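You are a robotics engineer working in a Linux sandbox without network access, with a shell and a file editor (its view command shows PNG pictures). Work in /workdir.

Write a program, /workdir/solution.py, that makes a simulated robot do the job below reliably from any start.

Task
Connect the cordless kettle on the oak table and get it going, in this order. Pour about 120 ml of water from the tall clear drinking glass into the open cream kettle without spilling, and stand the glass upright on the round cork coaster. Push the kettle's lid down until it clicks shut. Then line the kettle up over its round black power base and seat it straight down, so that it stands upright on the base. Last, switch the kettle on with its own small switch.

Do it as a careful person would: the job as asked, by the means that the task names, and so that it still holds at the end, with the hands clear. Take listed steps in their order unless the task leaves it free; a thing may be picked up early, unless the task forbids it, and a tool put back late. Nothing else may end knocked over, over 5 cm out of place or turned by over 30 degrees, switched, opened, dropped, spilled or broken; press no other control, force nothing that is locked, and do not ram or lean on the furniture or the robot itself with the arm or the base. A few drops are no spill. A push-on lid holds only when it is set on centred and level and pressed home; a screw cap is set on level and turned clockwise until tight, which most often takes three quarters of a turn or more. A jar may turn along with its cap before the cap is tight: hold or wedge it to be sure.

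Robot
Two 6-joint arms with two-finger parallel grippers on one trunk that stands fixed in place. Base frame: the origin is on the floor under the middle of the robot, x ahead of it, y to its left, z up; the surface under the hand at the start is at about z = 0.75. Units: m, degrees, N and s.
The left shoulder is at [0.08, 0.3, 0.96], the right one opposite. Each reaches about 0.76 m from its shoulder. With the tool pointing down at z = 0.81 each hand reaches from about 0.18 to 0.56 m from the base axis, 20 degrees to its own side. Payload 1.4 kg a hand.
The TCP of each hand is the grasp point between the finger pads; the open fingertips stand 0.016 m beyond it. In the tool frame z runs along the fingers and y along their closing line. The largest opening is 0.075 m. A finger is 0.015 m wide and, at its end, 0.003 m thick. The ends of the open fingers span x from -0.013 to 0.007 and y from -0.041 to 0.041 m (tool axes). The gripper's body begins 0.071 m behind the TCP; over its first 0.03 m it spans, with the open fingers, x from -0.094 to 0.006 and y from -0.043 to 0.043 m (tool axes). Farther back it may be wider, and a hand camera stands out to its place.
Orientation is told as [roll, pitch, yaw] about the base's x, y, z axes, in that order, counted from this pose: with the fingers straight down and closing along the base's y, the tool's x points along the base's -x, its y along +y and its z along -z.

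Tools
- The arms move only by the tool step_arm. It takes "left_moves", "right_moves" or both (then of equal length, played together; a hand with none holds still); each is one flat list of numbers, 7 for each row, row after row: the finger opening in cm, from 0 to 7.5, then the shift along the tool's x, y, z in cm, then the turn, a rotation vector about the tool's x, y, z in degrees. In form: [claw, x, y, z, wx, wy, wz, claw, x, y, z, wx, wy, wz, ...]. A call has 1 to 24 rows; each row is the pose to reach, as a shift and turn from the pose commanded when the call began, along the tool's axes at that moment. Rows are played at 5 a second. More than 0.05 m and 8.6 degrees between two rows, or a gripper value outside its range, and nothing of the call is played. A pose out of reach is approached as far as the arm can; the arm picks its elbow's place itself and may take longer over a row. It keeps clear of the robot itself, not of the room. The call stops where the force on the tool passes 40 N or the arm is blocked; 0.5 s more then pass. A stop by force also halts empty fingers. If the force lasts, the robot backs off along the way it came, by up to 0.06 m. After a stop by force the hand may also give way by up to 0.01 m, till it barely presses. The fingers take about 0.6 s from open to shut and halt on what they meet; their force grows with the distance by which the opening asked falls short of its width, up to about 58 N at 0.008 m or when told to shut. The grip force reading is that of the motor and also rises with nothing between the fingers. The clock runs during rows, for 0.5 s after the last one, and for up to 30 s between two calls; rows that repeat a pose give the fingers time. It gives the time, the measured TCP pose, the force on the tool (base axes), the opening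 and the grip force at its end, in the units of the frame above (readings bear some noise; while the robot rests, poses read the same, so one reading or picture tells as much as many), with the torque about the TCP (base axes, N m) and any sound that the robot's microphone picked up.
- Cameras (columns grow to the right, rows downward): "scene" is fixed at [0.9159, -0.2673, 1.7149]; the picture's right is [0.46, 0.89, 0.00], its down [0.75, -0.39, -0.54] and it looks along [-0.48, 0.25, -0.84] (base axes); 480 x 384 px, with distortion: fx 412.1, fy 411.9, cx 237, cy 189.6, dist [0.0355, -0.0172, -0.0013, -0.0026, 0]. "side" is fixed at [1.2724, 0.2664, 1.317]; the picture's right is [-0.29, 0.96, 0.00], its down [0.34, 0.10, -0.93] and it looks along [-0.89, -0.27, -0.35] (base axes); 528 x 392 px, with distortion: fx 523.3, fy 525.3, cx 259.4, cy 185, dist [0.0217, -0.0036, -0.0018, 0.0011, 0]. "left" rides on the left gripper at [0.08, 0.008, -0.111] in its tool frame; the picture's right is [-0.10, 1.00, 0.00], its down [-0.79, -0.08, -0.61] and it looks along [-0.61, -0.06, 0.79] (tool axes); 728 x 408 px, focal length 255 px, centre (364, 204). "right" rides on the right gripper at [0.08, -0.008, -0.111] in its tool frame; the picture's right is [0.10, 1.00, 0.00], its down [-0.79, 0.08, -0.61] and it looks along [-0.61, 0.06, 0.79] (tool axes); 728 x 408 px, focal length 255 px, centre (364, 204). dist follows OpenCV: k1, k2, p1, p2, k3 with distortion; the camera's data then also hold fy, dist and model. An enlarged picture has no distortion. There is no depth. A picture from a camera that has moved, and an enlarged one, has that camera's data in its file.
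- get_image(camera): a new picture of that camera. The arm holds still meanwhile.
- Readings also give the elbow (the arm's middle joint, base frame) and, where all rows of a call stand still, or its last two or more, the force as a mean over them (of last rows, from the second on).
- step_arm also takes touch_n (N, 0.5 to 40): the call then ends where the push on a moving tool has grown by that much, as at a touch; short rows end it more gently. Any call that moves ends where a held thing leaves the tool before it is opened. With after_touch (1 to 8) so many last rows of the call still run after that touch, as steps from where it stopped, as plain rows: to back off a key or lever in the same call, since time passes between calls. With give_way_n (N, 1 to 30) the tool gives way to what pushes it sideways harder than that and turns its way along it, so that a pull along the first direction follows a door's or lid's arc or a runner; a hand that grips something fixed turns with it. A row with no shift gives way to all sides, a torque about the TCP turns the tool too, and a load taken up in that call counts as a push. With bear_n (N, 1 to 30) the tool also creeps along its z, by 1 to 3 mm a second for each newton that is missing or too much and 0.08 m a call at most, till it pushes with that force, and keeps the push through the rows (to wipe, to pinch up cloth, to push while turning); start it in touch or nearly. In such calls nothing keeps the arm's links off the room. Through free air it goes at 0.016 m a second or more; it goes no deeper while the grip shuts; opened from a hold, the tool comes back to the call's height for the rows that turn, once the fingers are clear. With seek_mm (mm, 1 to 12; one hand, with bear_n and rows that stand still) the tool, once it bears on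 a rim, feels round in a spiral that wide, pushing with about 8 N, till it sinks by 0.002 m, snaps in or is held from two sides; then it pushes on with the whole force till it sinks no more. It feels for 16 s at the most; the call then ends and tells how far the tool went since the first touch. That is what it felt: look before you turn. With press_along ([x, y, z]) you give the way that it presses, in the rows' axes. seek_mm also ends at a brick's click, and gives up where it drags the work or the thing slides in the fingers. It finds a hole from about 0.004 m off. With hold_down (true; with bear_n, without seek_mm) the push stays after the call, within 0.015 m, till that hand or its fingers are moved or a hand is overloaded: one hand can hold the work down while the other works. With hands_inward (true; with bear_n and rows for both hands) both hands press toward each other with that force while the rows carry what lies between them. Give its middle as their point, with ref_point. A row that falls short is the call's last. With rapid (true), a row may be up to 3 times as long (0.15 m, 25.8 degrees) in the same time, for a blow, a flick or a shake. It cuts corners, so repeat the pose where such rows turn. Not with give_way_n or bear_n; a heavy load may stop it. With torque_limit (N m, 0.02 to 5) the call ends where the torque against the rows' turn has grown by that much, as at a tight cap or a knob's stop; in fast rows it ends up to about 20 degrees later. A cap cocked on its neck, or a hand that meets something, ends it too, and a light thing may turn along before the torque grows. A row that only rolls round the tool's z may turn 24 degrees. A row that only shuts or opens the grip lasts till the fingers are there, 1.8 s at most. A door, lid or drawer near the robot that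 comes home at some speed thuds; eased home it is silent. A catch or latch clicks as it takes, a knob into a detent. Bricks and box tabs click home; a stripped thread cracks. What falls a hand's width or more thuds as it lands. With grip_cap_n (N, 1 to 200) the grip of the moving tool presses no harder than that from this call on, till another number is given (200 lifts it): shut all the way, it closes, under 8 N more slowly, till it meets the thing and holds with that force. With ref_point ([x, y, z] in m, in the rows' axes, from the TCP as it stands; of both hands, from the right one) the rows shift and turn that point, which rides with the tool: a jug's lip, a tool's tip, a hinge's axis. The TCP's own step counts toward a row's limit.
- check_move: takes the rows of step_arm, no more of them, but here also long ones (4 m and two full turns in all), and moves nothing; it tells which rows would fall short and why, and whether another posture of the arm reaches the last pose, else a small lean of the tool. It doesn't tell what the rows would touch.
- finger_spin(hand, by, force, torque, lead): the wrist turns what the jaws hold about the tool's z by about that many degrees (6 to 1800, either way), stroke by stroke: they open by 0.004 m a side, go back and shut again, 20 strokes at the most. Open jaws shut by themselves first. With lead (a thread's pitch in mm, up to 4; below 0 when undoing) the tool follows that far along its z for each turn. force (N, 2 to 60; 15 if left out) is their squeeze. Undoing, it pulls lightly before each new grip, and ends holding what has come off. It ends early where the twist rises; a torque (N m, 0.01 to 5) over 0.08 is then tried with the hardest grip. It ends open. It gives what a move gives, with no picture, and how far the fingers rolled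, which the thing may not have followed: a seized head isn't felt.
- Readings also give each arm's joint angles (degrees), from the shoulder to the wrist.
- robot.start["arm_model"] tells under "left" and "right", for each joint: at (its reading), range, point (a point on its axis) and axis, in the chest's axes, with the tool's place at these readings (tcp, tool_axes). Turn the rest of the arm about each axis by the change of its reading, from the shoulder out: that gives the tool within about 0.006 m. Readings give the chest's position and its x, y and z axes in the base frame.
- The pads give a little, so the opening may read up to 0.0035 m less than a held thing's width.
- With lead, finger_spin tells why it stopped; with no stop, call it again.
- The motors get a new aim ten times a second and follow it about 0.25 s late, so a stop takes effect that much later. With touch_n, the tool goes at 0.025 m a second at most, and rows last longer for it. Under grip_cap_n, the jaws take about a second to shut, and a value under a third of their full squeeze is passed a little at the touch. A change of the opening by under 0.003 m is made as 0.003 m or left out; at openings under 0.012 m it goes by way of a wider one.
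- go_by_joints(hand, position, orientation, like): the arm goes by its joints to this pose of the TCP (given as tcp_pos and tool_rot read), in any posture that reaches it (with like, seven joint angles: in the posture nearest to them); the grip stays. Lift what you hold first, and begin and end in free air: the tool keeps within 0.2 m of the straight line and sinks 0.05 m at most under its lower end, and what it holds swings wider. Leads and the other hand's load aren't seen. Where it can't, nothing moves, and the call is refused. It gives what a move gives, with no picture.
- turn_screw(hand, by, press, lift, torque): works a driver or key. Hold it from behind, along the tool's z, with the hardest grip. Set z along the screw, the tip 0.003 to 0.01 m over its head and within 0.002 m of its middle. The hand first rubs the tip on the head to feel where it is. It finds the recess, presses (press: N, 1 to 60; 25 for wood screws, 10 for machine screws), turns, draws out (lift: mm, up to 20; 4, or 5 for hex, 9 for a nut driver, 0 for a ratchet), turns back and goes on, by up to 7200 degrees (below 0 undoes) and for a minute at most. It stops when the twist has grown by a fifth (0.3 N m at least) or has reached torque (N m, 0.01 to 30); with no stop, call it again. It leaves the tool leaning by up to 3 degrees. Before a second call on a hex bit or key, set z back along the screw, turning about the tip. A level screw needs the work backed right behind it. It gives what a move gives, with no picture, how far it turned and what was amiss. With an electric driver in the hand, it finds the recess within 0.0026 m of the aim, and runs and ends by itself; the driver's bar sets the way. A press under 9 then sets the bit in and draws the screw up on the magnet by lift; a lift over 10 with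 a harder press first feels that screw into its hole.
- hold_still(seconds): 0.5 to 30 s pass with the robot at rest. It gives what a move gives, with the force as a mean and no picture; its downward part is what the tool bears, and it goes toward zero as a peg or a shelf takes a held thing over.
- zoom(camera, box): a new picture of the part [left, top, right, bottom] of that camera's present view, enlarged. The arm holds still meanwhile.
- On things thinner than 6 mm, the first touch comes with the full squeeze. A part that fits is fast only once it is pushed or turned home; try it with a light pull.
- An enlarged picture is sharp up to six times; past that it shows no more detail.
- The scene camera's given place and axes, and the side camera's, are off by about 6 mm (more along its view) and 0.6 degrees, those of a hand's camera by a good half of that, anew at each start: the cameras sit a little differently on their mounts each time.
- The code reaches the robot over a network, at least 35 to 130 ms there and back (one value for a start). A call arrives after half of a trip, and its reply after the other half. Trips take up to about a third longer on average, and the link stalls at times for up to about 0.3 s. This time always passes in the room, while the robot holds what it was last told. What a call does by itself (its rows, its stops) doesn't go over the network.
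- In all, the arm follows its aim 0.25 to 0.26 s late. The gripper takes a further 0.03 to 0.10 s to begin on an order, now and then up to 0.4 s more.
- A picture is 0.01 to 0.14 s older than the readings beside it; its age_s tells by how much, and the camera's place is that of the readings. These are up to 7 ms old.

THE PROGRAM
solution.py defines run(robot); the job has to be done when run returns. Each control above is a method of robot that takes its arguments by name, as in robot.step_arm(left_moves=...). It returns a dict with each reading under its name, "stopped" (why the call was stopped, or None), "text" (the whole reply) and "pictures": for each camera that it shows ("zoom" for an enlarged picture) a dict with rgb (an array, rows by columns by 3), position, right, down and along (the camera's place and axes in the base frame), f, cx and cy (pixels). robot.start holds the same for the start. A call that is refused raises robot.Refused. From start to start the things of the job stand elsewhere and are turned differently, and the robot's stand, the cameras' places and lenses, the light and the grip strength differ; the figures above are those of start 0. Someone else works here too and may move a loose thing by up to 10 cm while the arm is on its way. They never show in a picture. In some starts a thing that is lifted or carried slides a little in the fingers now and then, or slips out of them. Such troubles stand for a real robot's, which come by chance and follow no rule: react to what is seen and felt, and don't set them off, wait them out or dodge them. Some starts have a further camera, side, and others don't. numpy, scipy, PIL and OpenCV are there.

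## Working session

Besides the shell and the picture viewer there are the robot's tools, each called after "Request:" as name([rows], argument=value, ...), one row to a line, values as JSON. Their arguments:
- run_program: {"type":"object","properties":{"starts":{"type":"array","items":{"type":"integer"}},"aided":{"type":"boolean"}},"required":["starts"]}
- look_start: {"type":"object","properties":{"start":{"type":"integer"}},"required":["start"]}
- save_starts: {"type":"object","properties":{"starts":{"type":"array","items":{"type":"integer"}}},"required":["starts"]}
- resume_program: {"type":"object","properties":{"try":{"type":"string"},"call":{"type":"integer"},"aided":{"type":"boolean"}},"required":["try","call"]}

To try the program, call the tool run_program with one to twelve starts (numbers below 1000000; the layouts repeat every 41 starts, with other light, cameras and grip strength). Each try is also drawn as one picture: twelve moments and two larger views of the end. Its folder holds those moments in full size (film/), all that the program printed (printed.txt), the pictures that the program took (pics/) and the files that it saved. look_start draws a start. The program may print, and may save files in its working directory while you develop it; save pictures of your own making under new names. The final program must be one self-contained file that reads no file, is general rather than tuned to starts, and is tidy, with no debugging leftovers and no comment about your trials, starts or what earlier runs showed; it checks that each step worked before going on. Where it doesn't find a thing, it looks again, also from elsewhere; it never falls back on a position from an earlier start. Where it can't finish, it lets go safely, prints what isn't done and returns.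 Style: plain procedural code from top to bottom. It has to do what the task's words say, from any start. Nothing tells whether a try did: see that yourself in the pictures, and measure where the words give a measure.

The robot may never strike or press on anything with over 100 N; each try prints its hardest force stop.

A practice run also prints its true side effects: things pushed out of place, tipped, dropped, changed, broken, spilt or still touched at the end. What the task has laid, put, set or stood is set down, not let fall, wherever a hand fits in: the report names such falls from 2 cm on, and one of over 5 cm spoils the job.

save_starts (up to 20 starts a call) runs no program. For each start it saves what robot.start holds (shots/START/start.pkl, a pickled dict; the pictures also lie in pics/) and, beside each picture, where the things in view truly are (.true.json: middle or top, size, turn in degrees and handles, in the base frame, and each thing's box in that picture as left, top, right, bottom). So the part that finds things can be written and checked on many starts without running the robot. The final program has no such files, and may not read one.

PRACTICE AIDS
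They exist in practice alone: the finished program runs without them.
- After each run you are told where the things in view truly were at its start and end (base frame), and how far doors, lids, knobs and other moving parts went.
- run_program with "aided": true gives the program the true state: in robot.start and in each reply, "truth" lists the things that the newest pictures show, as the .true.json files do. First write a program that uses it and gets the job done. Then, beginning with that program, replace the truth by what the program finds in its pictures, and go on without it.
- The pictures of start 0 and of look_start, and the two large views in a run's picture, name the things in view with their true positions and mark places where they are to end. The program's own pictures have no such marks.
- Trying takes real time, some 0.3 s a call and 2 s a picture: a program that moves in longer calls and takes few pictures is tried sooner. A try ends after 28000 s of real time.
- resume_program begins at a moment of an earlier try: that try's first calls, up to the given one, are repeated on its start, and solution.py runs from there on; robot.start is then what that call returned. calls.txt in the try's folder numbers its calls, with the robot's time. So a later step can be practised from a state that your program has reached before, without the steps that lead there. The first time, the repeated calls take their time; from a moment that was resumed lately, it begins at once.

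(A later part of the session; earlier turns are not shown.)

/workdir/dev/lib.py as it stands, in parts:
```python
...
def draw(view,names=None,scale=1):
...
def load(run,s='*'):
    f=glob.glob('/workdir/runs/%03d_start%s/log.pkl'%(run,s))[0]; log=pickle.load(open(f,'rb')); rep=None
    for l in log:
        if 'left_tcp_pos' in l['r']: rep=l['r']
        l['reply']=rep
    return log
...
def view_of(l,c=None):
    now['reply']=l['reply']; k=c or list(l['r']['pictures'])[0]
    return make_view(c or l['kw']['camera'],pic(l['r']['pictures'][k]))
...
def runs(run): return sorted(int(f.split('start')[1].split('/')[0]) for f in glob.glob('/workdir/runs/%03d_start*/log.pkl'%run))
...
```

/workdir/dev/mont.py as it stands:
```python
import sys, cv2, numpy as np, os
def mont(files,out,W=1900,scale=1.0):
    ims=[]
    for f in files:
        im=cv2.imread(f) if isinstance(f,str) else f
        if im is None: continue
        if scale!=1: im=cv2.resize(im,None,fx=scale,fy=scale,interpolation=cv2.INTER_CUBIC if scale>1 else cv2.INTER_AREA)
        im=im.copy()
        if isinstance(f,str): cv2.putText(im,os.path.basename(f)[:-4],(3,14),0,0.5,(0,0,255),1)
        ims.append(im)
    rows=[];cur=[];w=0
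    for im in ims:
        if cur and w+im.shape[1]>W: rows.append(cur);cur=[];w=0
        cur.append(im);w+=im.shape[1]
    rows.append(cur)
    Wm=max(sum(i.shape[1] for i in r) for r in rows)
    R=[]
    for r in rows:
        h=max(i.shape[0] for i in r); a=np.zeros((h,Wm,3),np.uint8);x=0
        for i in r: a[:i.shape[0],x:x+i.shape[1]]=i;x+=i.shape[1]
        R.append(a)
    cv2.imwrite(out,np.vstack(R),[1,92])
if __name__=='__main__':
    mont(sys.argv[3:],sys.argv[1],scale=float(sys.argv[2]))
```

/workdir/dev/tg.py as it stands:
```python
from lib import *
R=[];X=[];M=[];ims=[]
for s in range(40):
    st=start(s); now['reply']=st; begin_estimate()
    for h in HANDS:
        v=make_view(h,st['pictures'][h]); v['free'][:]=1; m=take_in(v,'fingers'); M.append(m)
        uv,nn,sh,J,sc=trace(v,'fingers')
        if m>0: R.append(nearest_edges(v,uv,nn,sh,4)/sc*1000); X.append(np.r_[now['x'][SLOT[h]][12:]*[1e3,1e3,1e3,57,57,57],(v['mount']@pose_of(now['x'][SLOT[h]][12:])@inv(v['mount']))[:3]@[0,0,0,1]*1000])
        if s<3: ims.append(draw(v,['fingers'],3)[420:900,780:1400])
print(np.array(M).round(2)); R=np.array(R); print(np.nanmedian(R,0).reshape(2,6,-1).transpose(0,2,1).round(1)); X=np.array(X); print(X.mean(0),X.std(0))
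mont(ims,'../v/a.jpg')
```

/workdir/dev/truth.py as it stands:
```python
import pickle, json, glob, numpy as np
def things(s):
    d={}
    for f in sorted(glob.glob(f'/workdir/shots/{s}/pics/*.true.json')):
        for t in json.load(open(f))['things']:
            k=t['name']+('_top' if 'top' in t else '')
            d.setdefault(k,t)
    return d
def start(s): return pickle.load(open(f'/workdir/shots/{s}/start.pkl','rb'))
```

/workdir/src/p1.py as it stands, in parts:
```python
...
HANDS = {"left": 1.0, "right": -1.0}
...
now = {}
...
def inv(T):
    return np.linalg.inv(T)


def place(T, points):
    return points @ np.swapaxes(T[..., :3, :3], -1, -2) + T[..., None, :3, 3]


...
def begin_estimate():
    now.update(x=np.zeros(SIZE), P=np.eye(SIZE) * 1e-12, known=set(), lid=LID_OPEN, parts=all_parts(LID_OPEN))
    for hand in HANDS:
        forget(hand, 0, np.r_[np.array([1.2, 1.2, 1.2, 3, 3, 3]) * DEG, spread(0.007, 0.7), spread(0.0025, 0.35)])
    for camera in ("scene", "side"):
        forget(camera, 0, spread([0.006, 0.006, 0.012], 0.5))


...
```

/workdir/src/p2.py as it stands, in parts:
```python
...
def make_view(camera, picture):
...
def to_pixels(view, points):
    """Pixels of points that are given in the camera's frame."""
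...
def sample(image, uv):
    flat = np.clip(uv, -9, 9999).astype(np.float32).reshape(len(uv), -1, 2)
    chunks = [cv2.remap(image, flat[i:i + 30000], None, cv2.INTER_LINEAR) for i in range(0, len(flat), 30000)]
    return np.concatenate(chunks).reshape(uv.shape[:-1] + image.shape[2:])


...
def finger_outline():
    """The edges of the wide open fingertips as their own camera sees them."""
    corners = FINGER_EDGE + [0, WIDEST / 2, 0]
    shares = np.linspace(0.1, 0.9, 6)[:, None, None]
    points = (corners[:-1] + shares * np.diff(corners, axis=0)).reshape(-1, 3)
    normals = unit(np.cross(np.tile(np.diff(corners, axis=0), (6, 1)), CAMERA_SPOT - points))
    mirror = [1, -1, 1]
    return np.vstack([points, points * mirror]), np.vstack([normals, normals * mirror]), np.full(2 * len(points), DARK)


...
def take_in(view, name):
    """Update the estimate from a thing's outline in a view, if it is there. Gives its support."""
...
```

View /workdir/v/a.jpg

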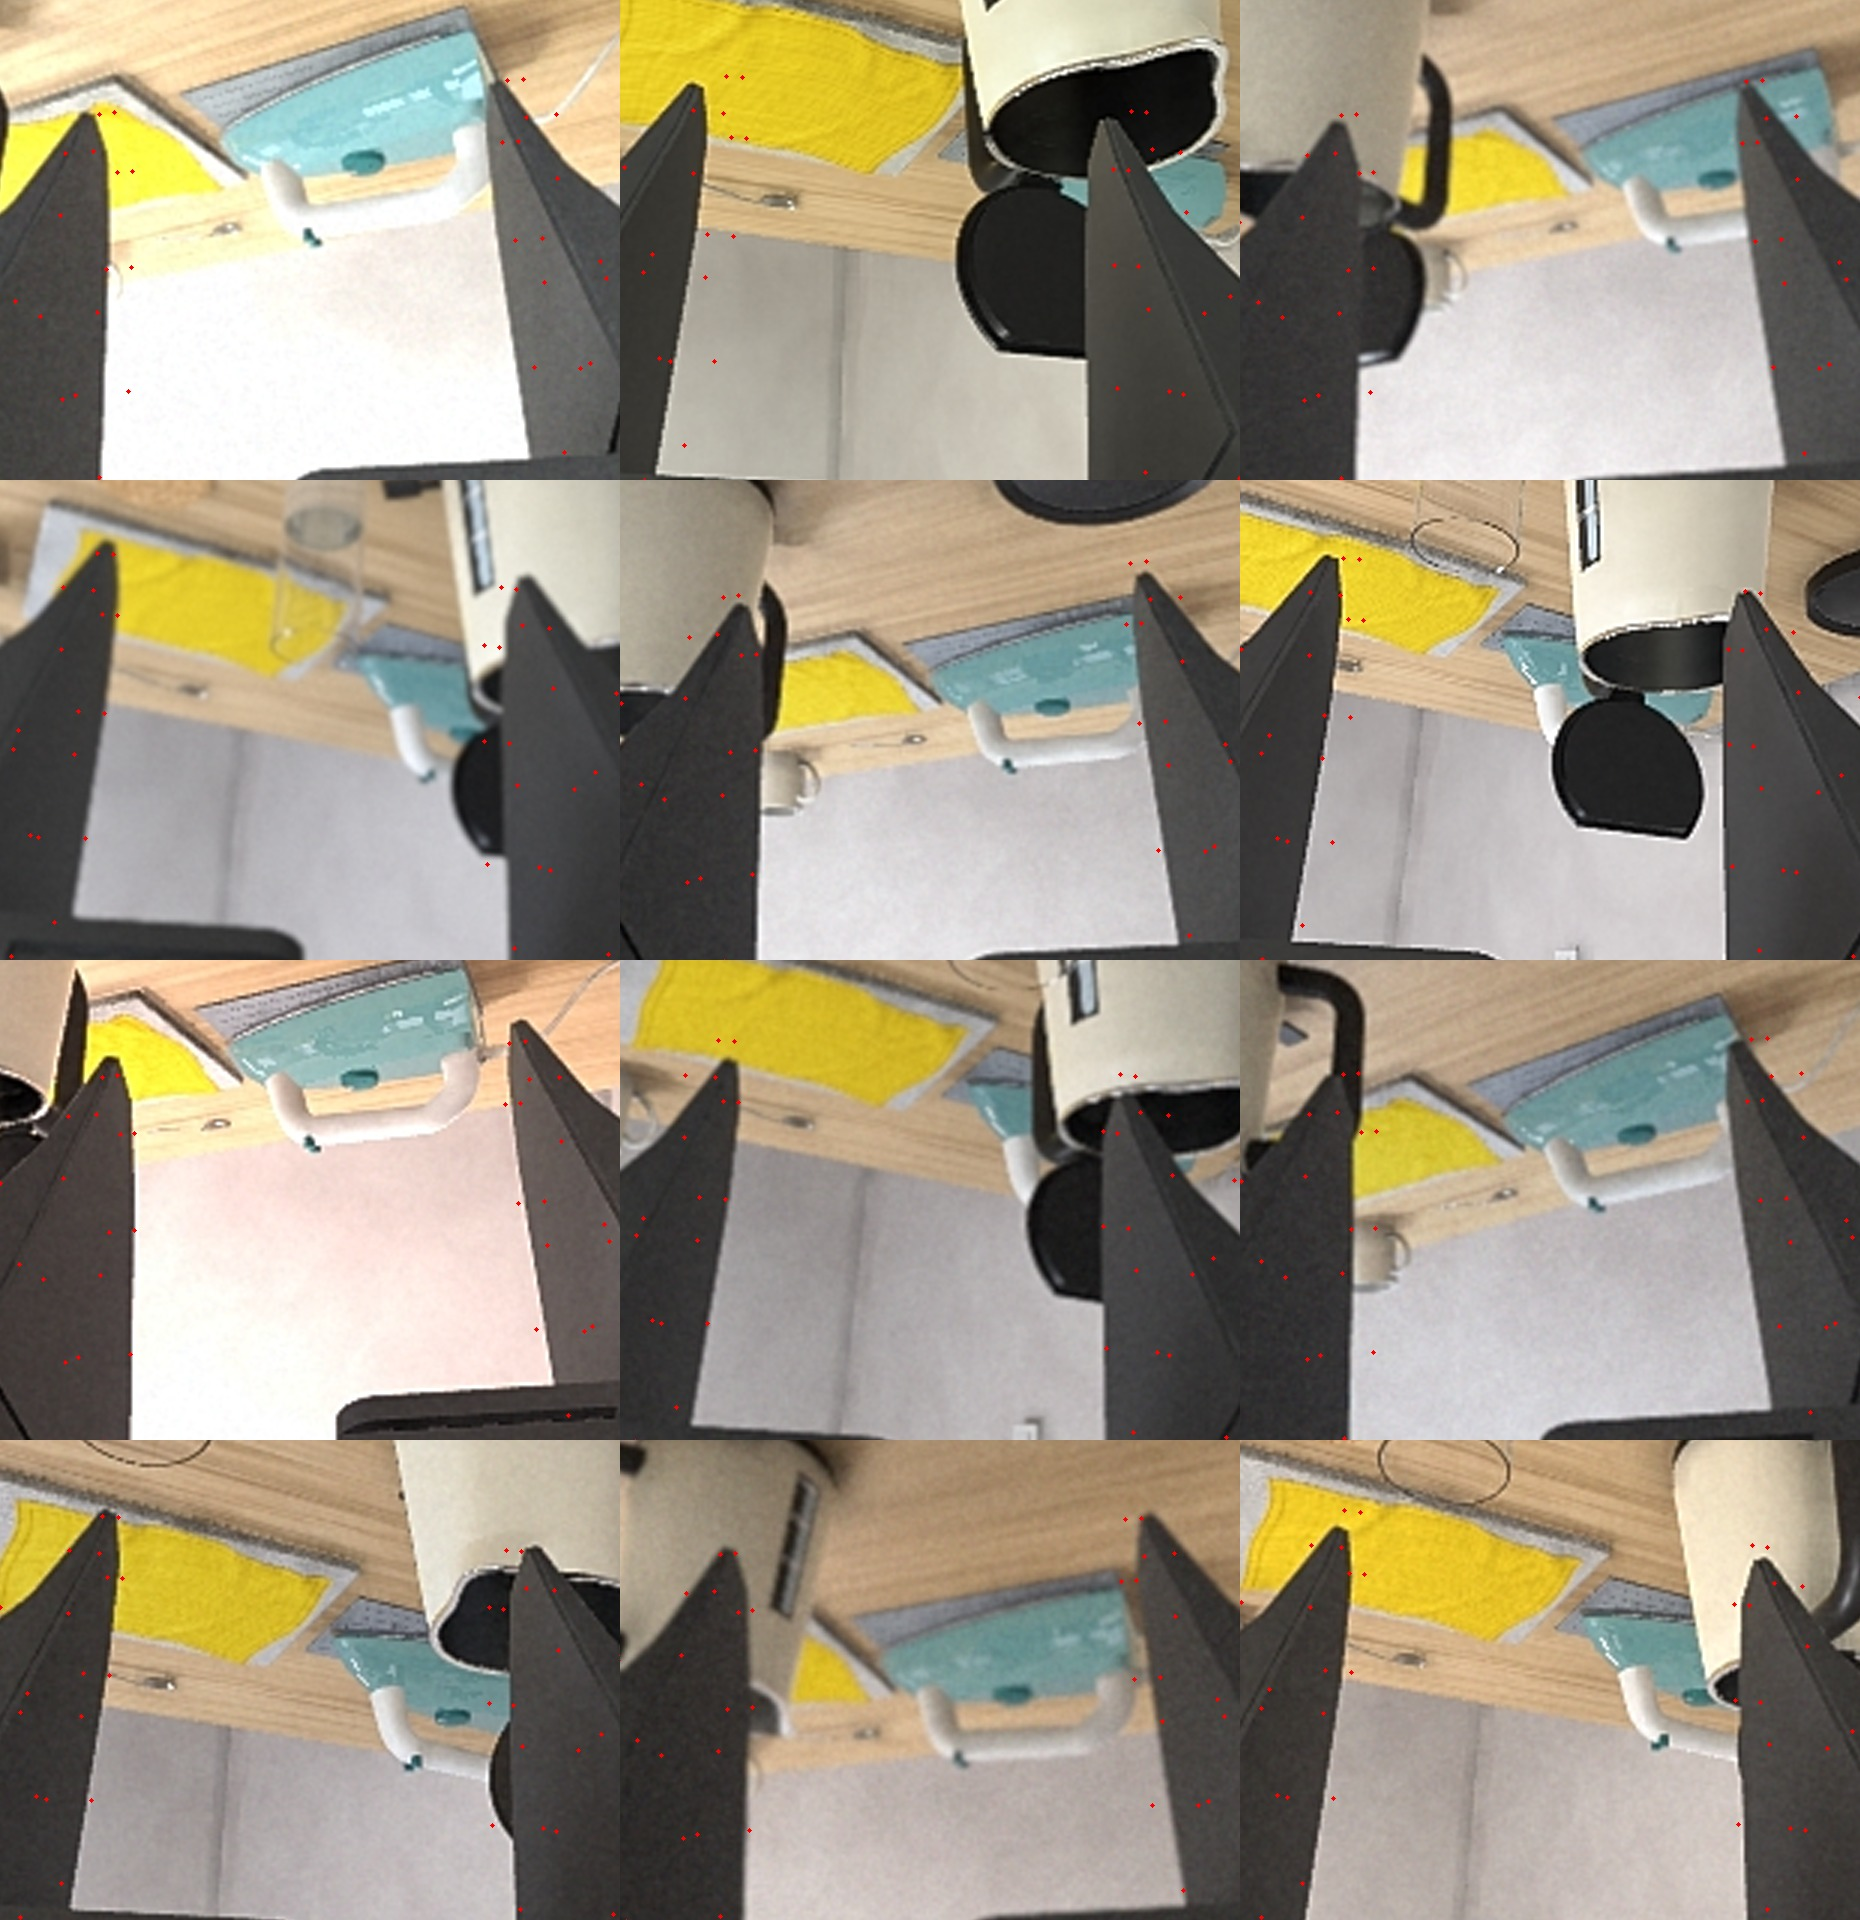

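```bash
cd /workdir; sed -i 's/(6, 1)), CAMERA_SPOT - points))/(6, 1)), points - CAMERA_SPOT))/' src/p2.py; cd dev; python3 tg.py
```

```text
[-0.16 -0.06 -0.23 -0.06 -0.16 -0.12 -0.18 -0.06 -0.2  -0.04 -0.09 -0.06 -0.24 -0.02 -0.2  -0.08 -0.25  0.   -0.03 -0.12 -0.06 -0.17 -0.12 -0.17 -0.25 -0.03  0.   -0.06 -0.28 -0.05 -0.42 -0.07 -0.24
  0.03 -0.1  -0.02 -0.27 -0.23 -0.16 -0.27 -0.2  -0.11 -0.14  0.02 -0.1  -0.02 -0.23 -0.19 -0.21 -0.03 -0.18  0.03 -0.14 -0.05 -0.31 -0.09 -0.31 -0.01 -0.23 -0.02 -0.37 -0.11 -0.12 -0.16 -0.15 -0.03
 -0.24 -0.1  -0.13 -0.08 -0.19 -0.02 -0.3  -0.02 -0.24 -0.16 -0.28 -0.07 -0.09  0.02]
[[[-2.  -1.9 -1.8 -1.6 -1.4 -1.4]
  [-0.9 -0.6 -0.3  0.1  0.3  0.6]
  [ 0.6  0.5  0.4  0.3  0.3 -0. ]
  [-0.1 -0.1 -0.   0.   0.1  0.1]
  [ 0.5  0.2 -0.1 -0.4 -0.6 -0.9]
  [-1.5 -1.9  0.2  0.   0.   0.8]]

 [[-0.8 -1.7 -1.6 -1.4 -1.1 -0.9]
  [-0.6 -0.4 -0.   0.2  0.4  0.5]
  [ 0.5  0.5  0.5  0.4  0.2  0.1]
  [-0.1 -0.  -0.   0.   0.   0.1]
  [ 0.2  0.  -0.4 -0.7 -0.8 -1.2]
  [-1.8 -0.9  0.1  0.4 -1.8  nan]]]
[-1.371 -0.223 -1.154  0.019 -0.072  0.015  0.812 -1.645 -0.749] [1.232 1.812 0.781 0.091 0.065 0.038 1.823 1.488 1.003]/workdir/dev/tg.py:10: RuntimeWarning: All-NaN slice encountered
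  print(np.array(M).round(2)); R=np.array(R); print(np.nanmedian(R,0).reshape(2,6,-1).transpose(0,2,1).round(1)); X=np.array(X); print(X.mean(0),X.std(0))
```

```bash
cd /workdir/dev; cat > th.py <<'E'
from lib import *
y=np.arange(0.015,0.06,0.0001); z=np.arange(0.03,-0.06,-0.0001); Y,Z=np.meshgrid(y,z); A=[]
def add(v):
    for sg in (-1,1):
        uv=to_pixels(v,place(inv(v['mount']),np.stack([0*Y+0.006,sg*Y,Z],-1))); L=np.log(sample(v['rgb'],uv).mean(-1)+20); A.append(((L<4.75).astype(np.uint8),sg*HANDS[v['camera']],v['camera']))
for s in runs(16):
    log=load(16,s); now['reply']=log[0]['r']; begin_estimate()
    for l in [l for l in log[1:] if l['name']=='get_image']: add(view_of(l))
for s in range(40):
    st=start(s); now['reply']=st
    for h in HANDS: add(make_view(h,st['pictures'][h]))
ims=[]
for k in (-1,1):
    M=np.mean([a for a,s,c in A if s==k],0); ims.append((M*255).astype(np.uint8))
    print(k)
    for zz in (0.016,0.014,0.012,0.008,0.004,0,-0.005,-0.01,-0.015,-0.02,-0.03,-0.04,-0.05):
        r=M[np.argmin(abs(z-zz))]; i=np.where(r>0.55)[0]; print(zz,(y[i[[0,-1]]]*1000-37.5).round(1) if len(i) else None,round(r.max(),2),round(r[0],2))
E
python3 th.py; python3 -c "
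from lib import *
ims=[]
for s in (0,1,2):
    st=start(s); now['reply']=st; begin_estimate()
    for h in HANDS:
        v=make_view(h,st['pictures'][h]); v['free'][:]=1; take_in(v,'fingers'); ims.append(draw(v,['fingers'],2)[260:600,500:960])
mont(ims,'../v/a.jpg',W=1400)"
```

```text
-1
0.016 None 0.37 0.2
0.014 None 0.48 0.2
0.012 [1.3 3. ] 0.58 0.2
0.008 [-2.2  4.7] 0.77 0.21
0.004 [-4.2  5.5] 0.9 0.23
0 [-5.3  6.5] 0.96 0.23
-0.005 [-6.6  7.4] 0.98 0.2
-0.01 [-7.7  8.7] 1.0 0.18
-0.015 [-9.  10.1] 1.0 0.2
-0.02 [-9.8 11.8] 1.0 0.17
-0.03 [-11.7  15.6] 1.0 0.21
-0.04 [-13.2  19.3] 1.0 0.15
-0.05 [-14.8  22.4] 1.0 0.05
1
0.016 None 0.39 0.29
0.014 None 0.48 0.3
0.012 None 0.54 0.27
0.008 [-2.1  4.1] 0.77 0.26
0.004 [-3.  5.] 0.85 0.26
0 [-3.9  5.7] 0.93 0.24
-0.005 [-4.9  6.6] 0.95 0.23
-0.01 [-5.5  7.6] 0.98 0.25
-0.015 [-6.3  8.6] 0.99 0.22
-0.02 [-6.8 10.5] 1.0 0.21
-0.03 [-7.6 14.6] 1.0 0.19
-0.04 [-8.4 18.4] 1.0 0.16
-0.05 [-9.4 22.2] 1.0 0.06
```

View /workdir/v/a.jpg

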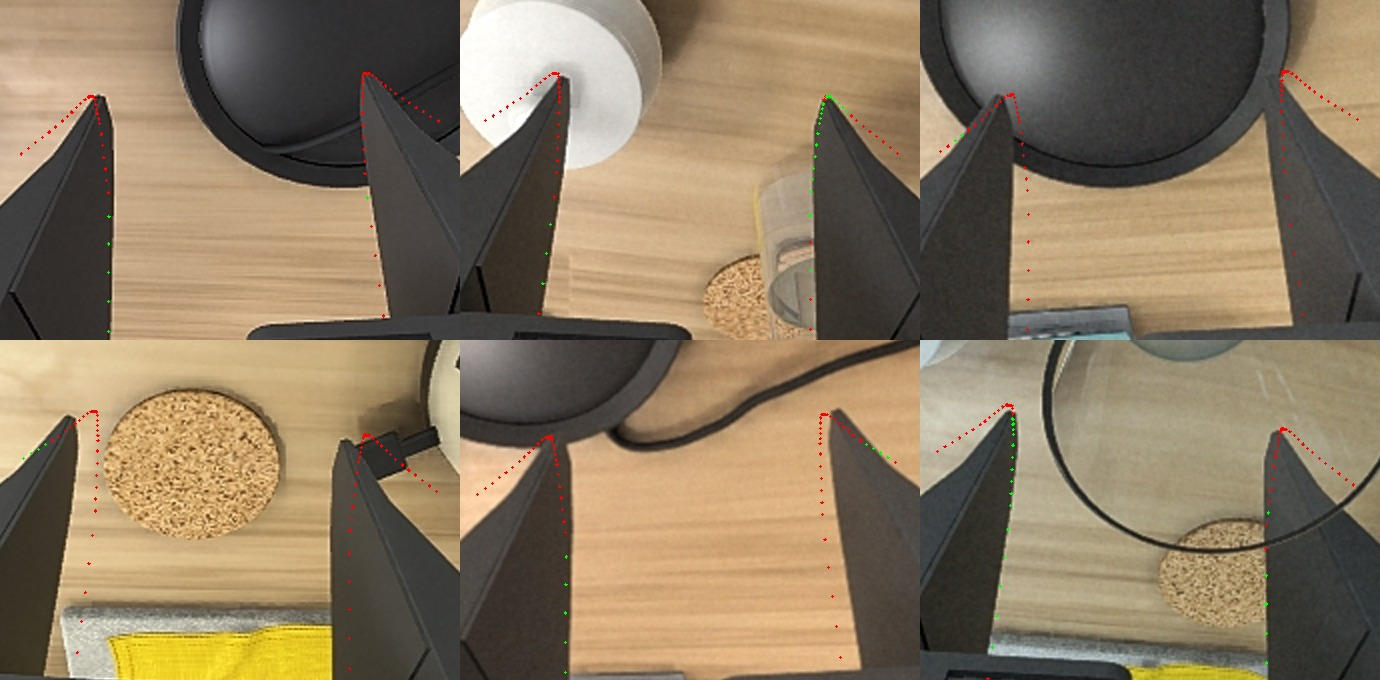

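```bash
cd /workdir; ls; ls src dev; wc -l src/* dev/*.py; cat src/p1.py
```

```text
dev
pics
runs
shots
solution.py
src
start0
v
dev:
Da.pkl
Db.pkl
an2.py
an3.py
an4.py
cal0.py
e1.py
e10.py
e11.py
e2.py
e3.py
e4.py
e5.py
e6.py
e7.py
e8.py
e9.py
err0.pkl
fit.pkl
fitshape.py
harness.py
kin.py
lib.py
mk.sh
mont.py
o1.txt
o2.txt
plan0.py
plan0c.py
s1.py
shape.py
st1.py
st2.py
st3.py
st4.py
st5.py
t1.py
t2.py
t3.py
t4.py
t5.py
t6.py
t7.py
t8.py
t9.py
ta.py
tb.py
tc.py
td.py
te.py
tf.py
tg.py
th.py
truth.py
vis0.py
xcal.py
xload.py
xmove.py

src:
p1.py
p2.py
p3.py
   303 src/p1.py
   318 src/p2.py
   231 src/p3.py
    17 dev/an2.py
    19 dev/an3.py
    15 dev/an4.py
     1 dev/cal0.py
    15 dev/e1.py
    15 dev/e10.py
    14 dev/e11.py
    42 dev/e2.py
    54 dev/e3.py
    57 dev/e4.py
    24 dev/e5.py
    43 dev/e6.py
    50 dev/e7.py
    46 dev/e8.py
    44 dev/e9.py
    97 dev/fitshape.py
    34 dev/harness.py
    97 dev/kin.py
    35 dev/lib.py
    24 dev/mont.py
    70 dev/plan0.py
    56 dev/plan0c.py
    29 dev/s1.py
   108 dev/shape.py
    28 dev/st1.py
    49 dev/st2.py
    24 dev/st3.py
    18 dev/st4.py
    25 dev/st5.py
    19 dev/t1.py
    25 dev/t2.py
    17 dev/t3.py
    12 dev/t4.py
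    11 dev/t5.py
     9 dev/t6.py
    19 dev/t7.py
    11 dev/t8.py
    22 dev/t9.py
    12 dev/ta.py
    11 dev/tb.py
    11 dev/tc.py
    13 dev/td.py
    19 dev/te.py
    12 dev/tf.py
    11 dev/tg.py
    17 dev/th.py
     9 dev/truth.py
    36 dev/vis0.py
    27 dev/xcal.py
    23 dev/xload.py
    71 dev/xmove.py
  2419 total
"""Fill the kettle from the glass, shut its lid, seat it on its base and switch it on.

Lengths are in metres and angles in radians, unless a name or comment says otherwise.
Poses are 4 x 4 matrices in the base frame; most helpers take whole arrays of them.
"""
import cv2
import numpy as np
from scipy.sparse.csgraph import dijkstra
from scipy.spatial import ConvexHull
from scipy.spatial.transform import Rotation

DEG = np.pi / 180
TABLE = 0.75
HANDS = {"left": 1.0, "right": -1.0}

# What the program knows at the moment: the robot, its last reply and the estimates.
now = {}


# ---------------------------------------------------------------- geometry

def unit(v):
    return v / np.maximum(np.linalg.norm(v, axis=-1, keepdims=True), 1e-12)


def wrap(angle):
    return (angle + np.pi) % (2 * np.pi) - np.pi


def rot(axis, angle):
    angle = np.asarray(angle, float)
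    i, j = (axis + 1) % 3, (axis + 2) % 3
    T = np.zeros(angle.shape + (4, 4)) + np.eye(4)
    T[..., i, i] = T[..., j, j] = np.cos(angle)
    T[..., j, i], T[..., i, j] = np.sin(angle), -np.sin(angle)
    return T


def at(x=0.0, y=0.0, z=0.0):
    x, y, z = np.broadcast_arrays(x, y, z)
    T = np.zeros(x.shape + (4, 4)) + np.eye(4)
    T[..., 0, 3], T[..., 1, 3], T[..., 2, 3] = x, y, z
    return T


def pose_of(six):
    """Poses from x, y, z and the turns about x, y and z."""
    x, y, z, a, b, c = np.moveaxis(six, -1, 0)
    return at(x, y, z) @ rot(0, a) @ rot(1, b) @ rot(2, c)


def six_of(T):
    return np.r_[T[:3, 3], Rotation.from_matrix(T[:3, :3]).as_euler("XYZ")]


def inv(T):
    return np.linalg.inv(T)


def place(T, points):
    return points @ np.swapaxes(T[..., :3, :3], -1, -2) + T[..., None, :3, 3]


def pointing(heading, down):
    """Tool axes with the fingers along a heading, that far below level, closing sideways."""
    return rot(2, heading) @ rot(1, np.pi / 2 + np.asarray(down))


def turn_between(A, B):
    return Rotation.from_matrix(A[:3, :3].T @ B[:3, :3]).as_rotvec()


def line(A, B, step=0.02, angle=5 * DEG):
    """Evenly spaced poses after A, up to B."""
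    turn, shift = turn_between(A, B), B[:3, 3] - A[:3, 3]
    count = int(max(np.linalg.norm(shift) / step, np.linalg.norm(turn) / angle)) + 1
    t = np.arange(1, count + 1)[:, None] / count
    poses = at(*(A[:3, 3] + t * shift).T)
    poses[:, :3, :3] = A[:3, :3] @ Rotation.from_rotvec(t * turn).as_matrix()
    return poses


def grid(*axes):
    """All combinations of the given values, as one flat array for each."""
    return [a.ravel() for a in np.meshgrid(*axes, indexing="ij")]


def rings(*radii_and_heights, count=48):
    a = np.arange(count) * 2 * np.pi / count
    return np.vstack([np.c_[r * np.cos(a), r * np.sin(a), z + 0 * a] for r, z in radii_and_heights])


# ---------------------------------------------------------------- the arms

UPPER_ARM, FOREARM, FOREARM_BEND, WRIST = 0.264, 0.25224, 13.76 * DEG, 0.074
WRIST_TO_TCP = at(0.0442, 0, 0.1664)
TCP_TO_TIP = at(z=0.016)
LOWEST = np.array([-120, -85, 28, -85, -83, -114]) * DEG
HIGHEST = np.array([120, 115, 171, 85, 83, 114]) * DEG
STIFFNESS = np.array([80, 80, 80, 10, 10, 10.0])  # N m per radian


def arm_root(hand):
    return at(0.06, 0.3 * HANDS[hand], 0.96)


def links(hand, q):
    """Upper arm, forearm, wrist link and TCP for swing, lift, elbow, pitch, side and roll."""
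    swing, lift, elbow, pitch, side, roll = np.moveaxis(q, -1, 0)
    upper = arm_root(hand) @ rot(2, swing) @ at(0.02) @ rot(1, lift)
    fore = upper @ at(z=UPPER_ARM) @ rot(1, elbow - FOREARM_BEND)
    wrist = fore @ at(z=FOREARM) @ rot(1, pitch + FOREARM_BEND)
    return upper, fore, wrist, wrist @ at(z=WRIST) @ rot(0, -side) @ rot(2, roll) @ WRIST_TO_TCP


def solve_arm(hand, T):
    """The elbow-up joint angles for a pose of the TCP; out of reach, the elbow is straight."""
    T = inv(arm_root(hand)) @ T @ inv(WRIST_TO_TCP)
    swing = np.arctan2(T[..., 1, 3], T[..., 0, 3])
    T = rot(2, -swing) @ T
    side = np.arcsin(np.clip(T[..., 1, 2], -1, 1))
    slope = np.arctan2(T[..., 0, 2], T[..., 2, 2])
    rest = rot(0, side) @ rot(1, -slope) @ T
    out, up = T[..., 0, 3] - 0.02 - WRIST * np.sin(slope), T[..., 2, 3] - WRIST * np.cos(slope)
    cosine = (out ** 2 + up ** 2 - UPPER_ARM ** 2 - FOREARM ** 2) / (2 * UPPER_ARM * FOREARM)
    bend = np.arccos(np.clip(cosine, -1, 1))
    lift = np.arctan2(out, up) - np.arctan2(FOREARM * np.sin(bend), UPPER_ARM + FOREARM * np.cos(bend))
    elbow, roll = bend + FOREARM_BEND, np.arctan2(rest[..., 1, 0], rest[..., 0, 0])
    return np.stack([swing, lift, elbow, wrap(slope - lift - elbow), side, roll], -1)


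def joint_room(q):
    return np.minimum(q - LOWEST, HIGHEST - q).min(-1)


def read_joints(hand):
    q, s = np.radians(now["reply"][hand + "_joint angles"]), HANDS[hand]
    return np.array([-s * q[0], q[1], q[3], q[4], s * (q[5] - np.pi / 2), -s * q[6]])


def read_opening(hand):
    return now["reply"][hand + "_grip_width"]


def sag_per_newton(hand, q, centre):
    """How far the soft joints give way to a weight that hangs at a point of the tool."""
    upper, fore, wrist, tool = links(hand, q)
    hub = wrist @ at(z=WRIST)
    weight = place(tool, centre[None])[..., 0, :]
    joints = [(upper, upper[..., :3, 1]), (fore, fore[..., :3, 1]), (wrist, wrist[..., :3, 1]),
              (hub, -wrist[..., :3, 0]), (hub, tool[..., :3, 2])]
    torques = [np.sum(axis * np.cross(weight - T[..., :3, 3], [0, 0, -1]), -1) for T, axis in joints]
    return np.stack([0 * torques[0]] + torques, -1) / STIFFNESS


# Balls (x, y, z, radius) that cover the gripper and the links, each in its own frame.
PALM = np.c_[np.array(grid(np.linspace(-0.091, 0.003, 5), np.linspace(-0.045, 0.045, 4), [-0.074, -0.095])).T,
             np.full(40, 0.004)]
HAND_BACK = np.array([(-0.044, 0, z, 0.032) for z in (-0.12, -0.145, -0.17)]
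                     + [(x, 0, -0.118, 0.008) for x in (0.01, 0.035, 0.06)] + [(0.087, 0, -0.119, 0.022)])
LINK_BALLS = [np.array([(0, 0, z, 0.05) for z in (0.03, 0.09, 0.15, 0.21, 0.264)]),
              np.array([(0, 0, z, 0.04) for z in (0.05, 0.1, 0.15, 0.2, 0.25)]),
              np.array([(0, 0, 0.04, 0.035), (-0.06, 0, 0.074, 0.035)])]
# Cuts through a finger: z, least x, greatest x, thickness.
FINGER_CUTS = [(0.016, -0.008, 0.006, 0.003), (0.0, -0.02, 0.008, 0.005), (-0.02, -0.033, 0.01, 0.01),
               (-0.04, -0.05, 0.012, 0.016), (-0.055, -0.07, 0.013, 0.02), (-0.067, -0.094, 0.014, 0.022)]
# The outline of a fingertip from the hand's camera: along its inner side, round its end and back.
FINGER_EDGE = np.array([(-0.05, 0, -0.04), (-0.02, 0, 0), (-0.002, 0.0005, 0.012), (0.006, 0.001, 0.016),
                        (0.006, 0.003, 0.016), (0.008, 0.0065, 0), (0.01, 0.012, -0.016)])
CAMERA_SPOT = np.array([0.08, 0, -0.111])
WIDEST = 0.075


def finger_points(opening, side):
    return np.array([(x, side * (opening / 2 + y), z) for z, low, high, thick in FINGER_CUTS
                     for x in np.linspace(low, high, int((high - low) / 0.03) + 2) for y in (0, thick)])


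def arm_balls(hand, q):
    """Centres and radii of the balls that cover an arm, without its fingers."""
    groups = LINK_BALLS + [np.vstack([HAND_BACK, PALM])]
    centres = [place(stand(hand) @ T, balls[:, :3]) for T, balls in zip(links(hand, q), groups)]
    return np.concatenate(centres, -2), np.vstack(groups)[:, 3]


# ---------------------------------------------------------------- the things

# Each thing's origin is the middle of its foot. The kettle's x points to its handle.
GLASS_RADIUS, GLASS_HEIGHT = 0.03, 0.176
COASTER_HEIGHT = 0.006
BASE_RADIUS, BASE_SEAT, BASE_RIM = 0.0895, 0.017, 0.023
KETTLE_HEIGHT = 0.196
KETTLE_PROFILE = [(0.078, 0.0169), (0.078, 0.028), (0.0771, 0.04), (0.0724, 0.085), (0.0605, 0.19)]
HANDLE_PATH = np.array([(0.06, 0, 0.1782), (0.09, 0, 0.18), (0.105, 0, 0.1782), (0.1155, 0, 0.1695),
                        (0.1221, 0, 0.151), (0.1265, 0, 0.079), (0.1235, 0, 0.06), (0.114, 0, 0.0485),
                        (0.097, 0, 0.0418), (0.075, 0, 0.0372)])
HANDLE_RADIUS = 0.0112
LID_OPEN = 81.8 * DEG
SWITCH = rot(2, -60 * DEG) @ at(0.1124, 0, 0.0228)

# How a part looks. Clear parts and marks (dark spots, such as the open mouth) hide nothing.
DARK, CREAM, CORK, WHITE, CLEAR, MARK = range(6)


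def lid_pose(angle):
    return at(0.062, 0, 0.199) @ rot(1, angle) @ at(-0.062, 0, -0.199)


def part(points, shade):
    """A convex part: its corners, its face planes and its shade."""
    planes = np.unique(ConvexHull(points, qhull_options="QJ").equations.round(4), axis=0)
    return points, planes, shade


def kettle_parts(lid):
    ball = HANDLE_RADIUS * rings(*[(np.cos(a), np.sin(a)) for a in np.arange(-3, 4) * 0.45], count=14)
    cover = rings((0.0585, 0.199), (0.0585, 0.2015), (0.0523, 0.1924))
    cover[:, 0] = np.maximum(cover[:, 0], -0.0419)
    knob = rings((0.01, 0.2173), (0.01, 0.2259), count=12) - [0.0129, 0, 0]
    paddle = np.array(grid([-0.0133, 0.0133], [-0.012, 0.012], [-0.0022, 0.0022])).T
    parts = [part(rings(*KETTLE_PROFILE), CREAM), part(rings((0.0775, 0.0024), (0.0785, 0.0169)), DARK),
             part(place(lid_pose(lid), cover), DARK), part(place(lid_pose(lid), knob), DARK),
             part(place(SWITCH, paddle), DARK)]
    parts += [part(np.vstack([a + ball, b + ball]), DARK) for a, b in zip(HANDLE_PATH, HANDLE_PATH[1:])]
    return parts + [part(rings((0.055, 0.196), (0.055, 0.1962)), MARK)] * (lid > 0)


def all_parts(lid):
    bowl = rings((0.03, 0.0), (0.042, 0.018), (0.0445, 0.035), (0.04, 0.064), (0.025, 0.074), count=24)
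    return {"kettle": kettle_parts(lid),
            "base": [part(rings((0.0902, 0.0026), (BASE_RADIUS, BASE_RIM)), DARK)],
            "coaster": [part(rings((0.05, 0.0005), (0.05, COASTER_HEIGHT)), CORK)],
            "glass": [part(rings((0.0295, 0.002), (0.0295, 0.17)), CLEAR),
                      part(rings((0.029, 0.1755), (0.029, GLASS_HEIGHT)), CLEAR)],
            "bowl": [part(bowl, WHITE)]}


# ---------------------------------------------------------------- the estimate

# One Gaussian estimate holds the errors of the arms (joint zeros, footing, camera mount), those
# of the fixed cameras, the error of the present picture alone, and the poses of the things.
THINGS = ["kettle", "base", "coaster", "glass", "bowl"]
SLOT = {"left": slice(0, 18), "right": slice(18, 36)}
SLOT.update({name: slice(36 + 6 * i, 42 + 6 * i) for i, name in enumerate(["scene", "side", "shake"] + THINGS)})
SIZE = SLOT[THINGS[-1]].stop


def spread(metres, degrees):
    return np.r_[np.broadcast_to(metres, 3), np.broadcast_to(degrees, 3) * DEG]


def forget(name, value, sigma):
    """Replace one block of the estimate by a value that is only known that well."""
    slot = SLOT[name]
    now["x"][slot] = value
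    now["P"][slot, :] = now["P"][:, slot] = 0
    now["P"][slot, slot] = np.diag(np.square(sigma) + 1e-12)


def begin_estimate():
    now.update(x=np.zeros(SIZE), P=np.eye(SIZE) * 1e-12, known=set(), lid=LID_OPEN, parts=all_parts(LID_OPEN))
    for hand in HANDS:
        forget(hand, 0, np.r_[np.array([1.2, 1.2, 1.2, 3, 3, 3]) * DEG, spread(0.007, 0.7), spread(0.0025, 0.35)])
    for camera in ("scene", "side"):
        forget(camera, 0, spread([0.006, 0.006, 0.012], 0.5))


def stands_at(name, T, metres, degrees):
    """Note that a thing stands upright, about at this pose."""
    six = six_of(T) * [1, 1, 1, 0, 0, 1]
    forget(name, six, spread([metres, metres, 0], [0, 0, degrees if name == "kettle" else 0]))
    now["known"].add(name)


def pose(name):
    return pose_of(now["x"][SLOT[name]])


def stand(hand, x=None):
    """The small pose by which the whole arm is out of place."""
    errors = (now["x"] if x is None else x)[..., SLOT[hand]]
    return arm_root(hand) @ pose_of(errors[..., 6:12]) @ inv(arm_root(hand))


def joint_zeros(hand):
    return now["x"][SLOT[hand]][:6]


def true_joints(hand):
    return read_joints(hand) + joint_zeros(hand)


def tool_at(hand, q):
    return stand(hand) @ links(hand, q)[3]


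def joints_for(hand, T):
    return solve_arm(hand, inv(stand(hand)) @ T)


def tool_pose(hand):
    return tool_at(hand, true_joints(hand))
```

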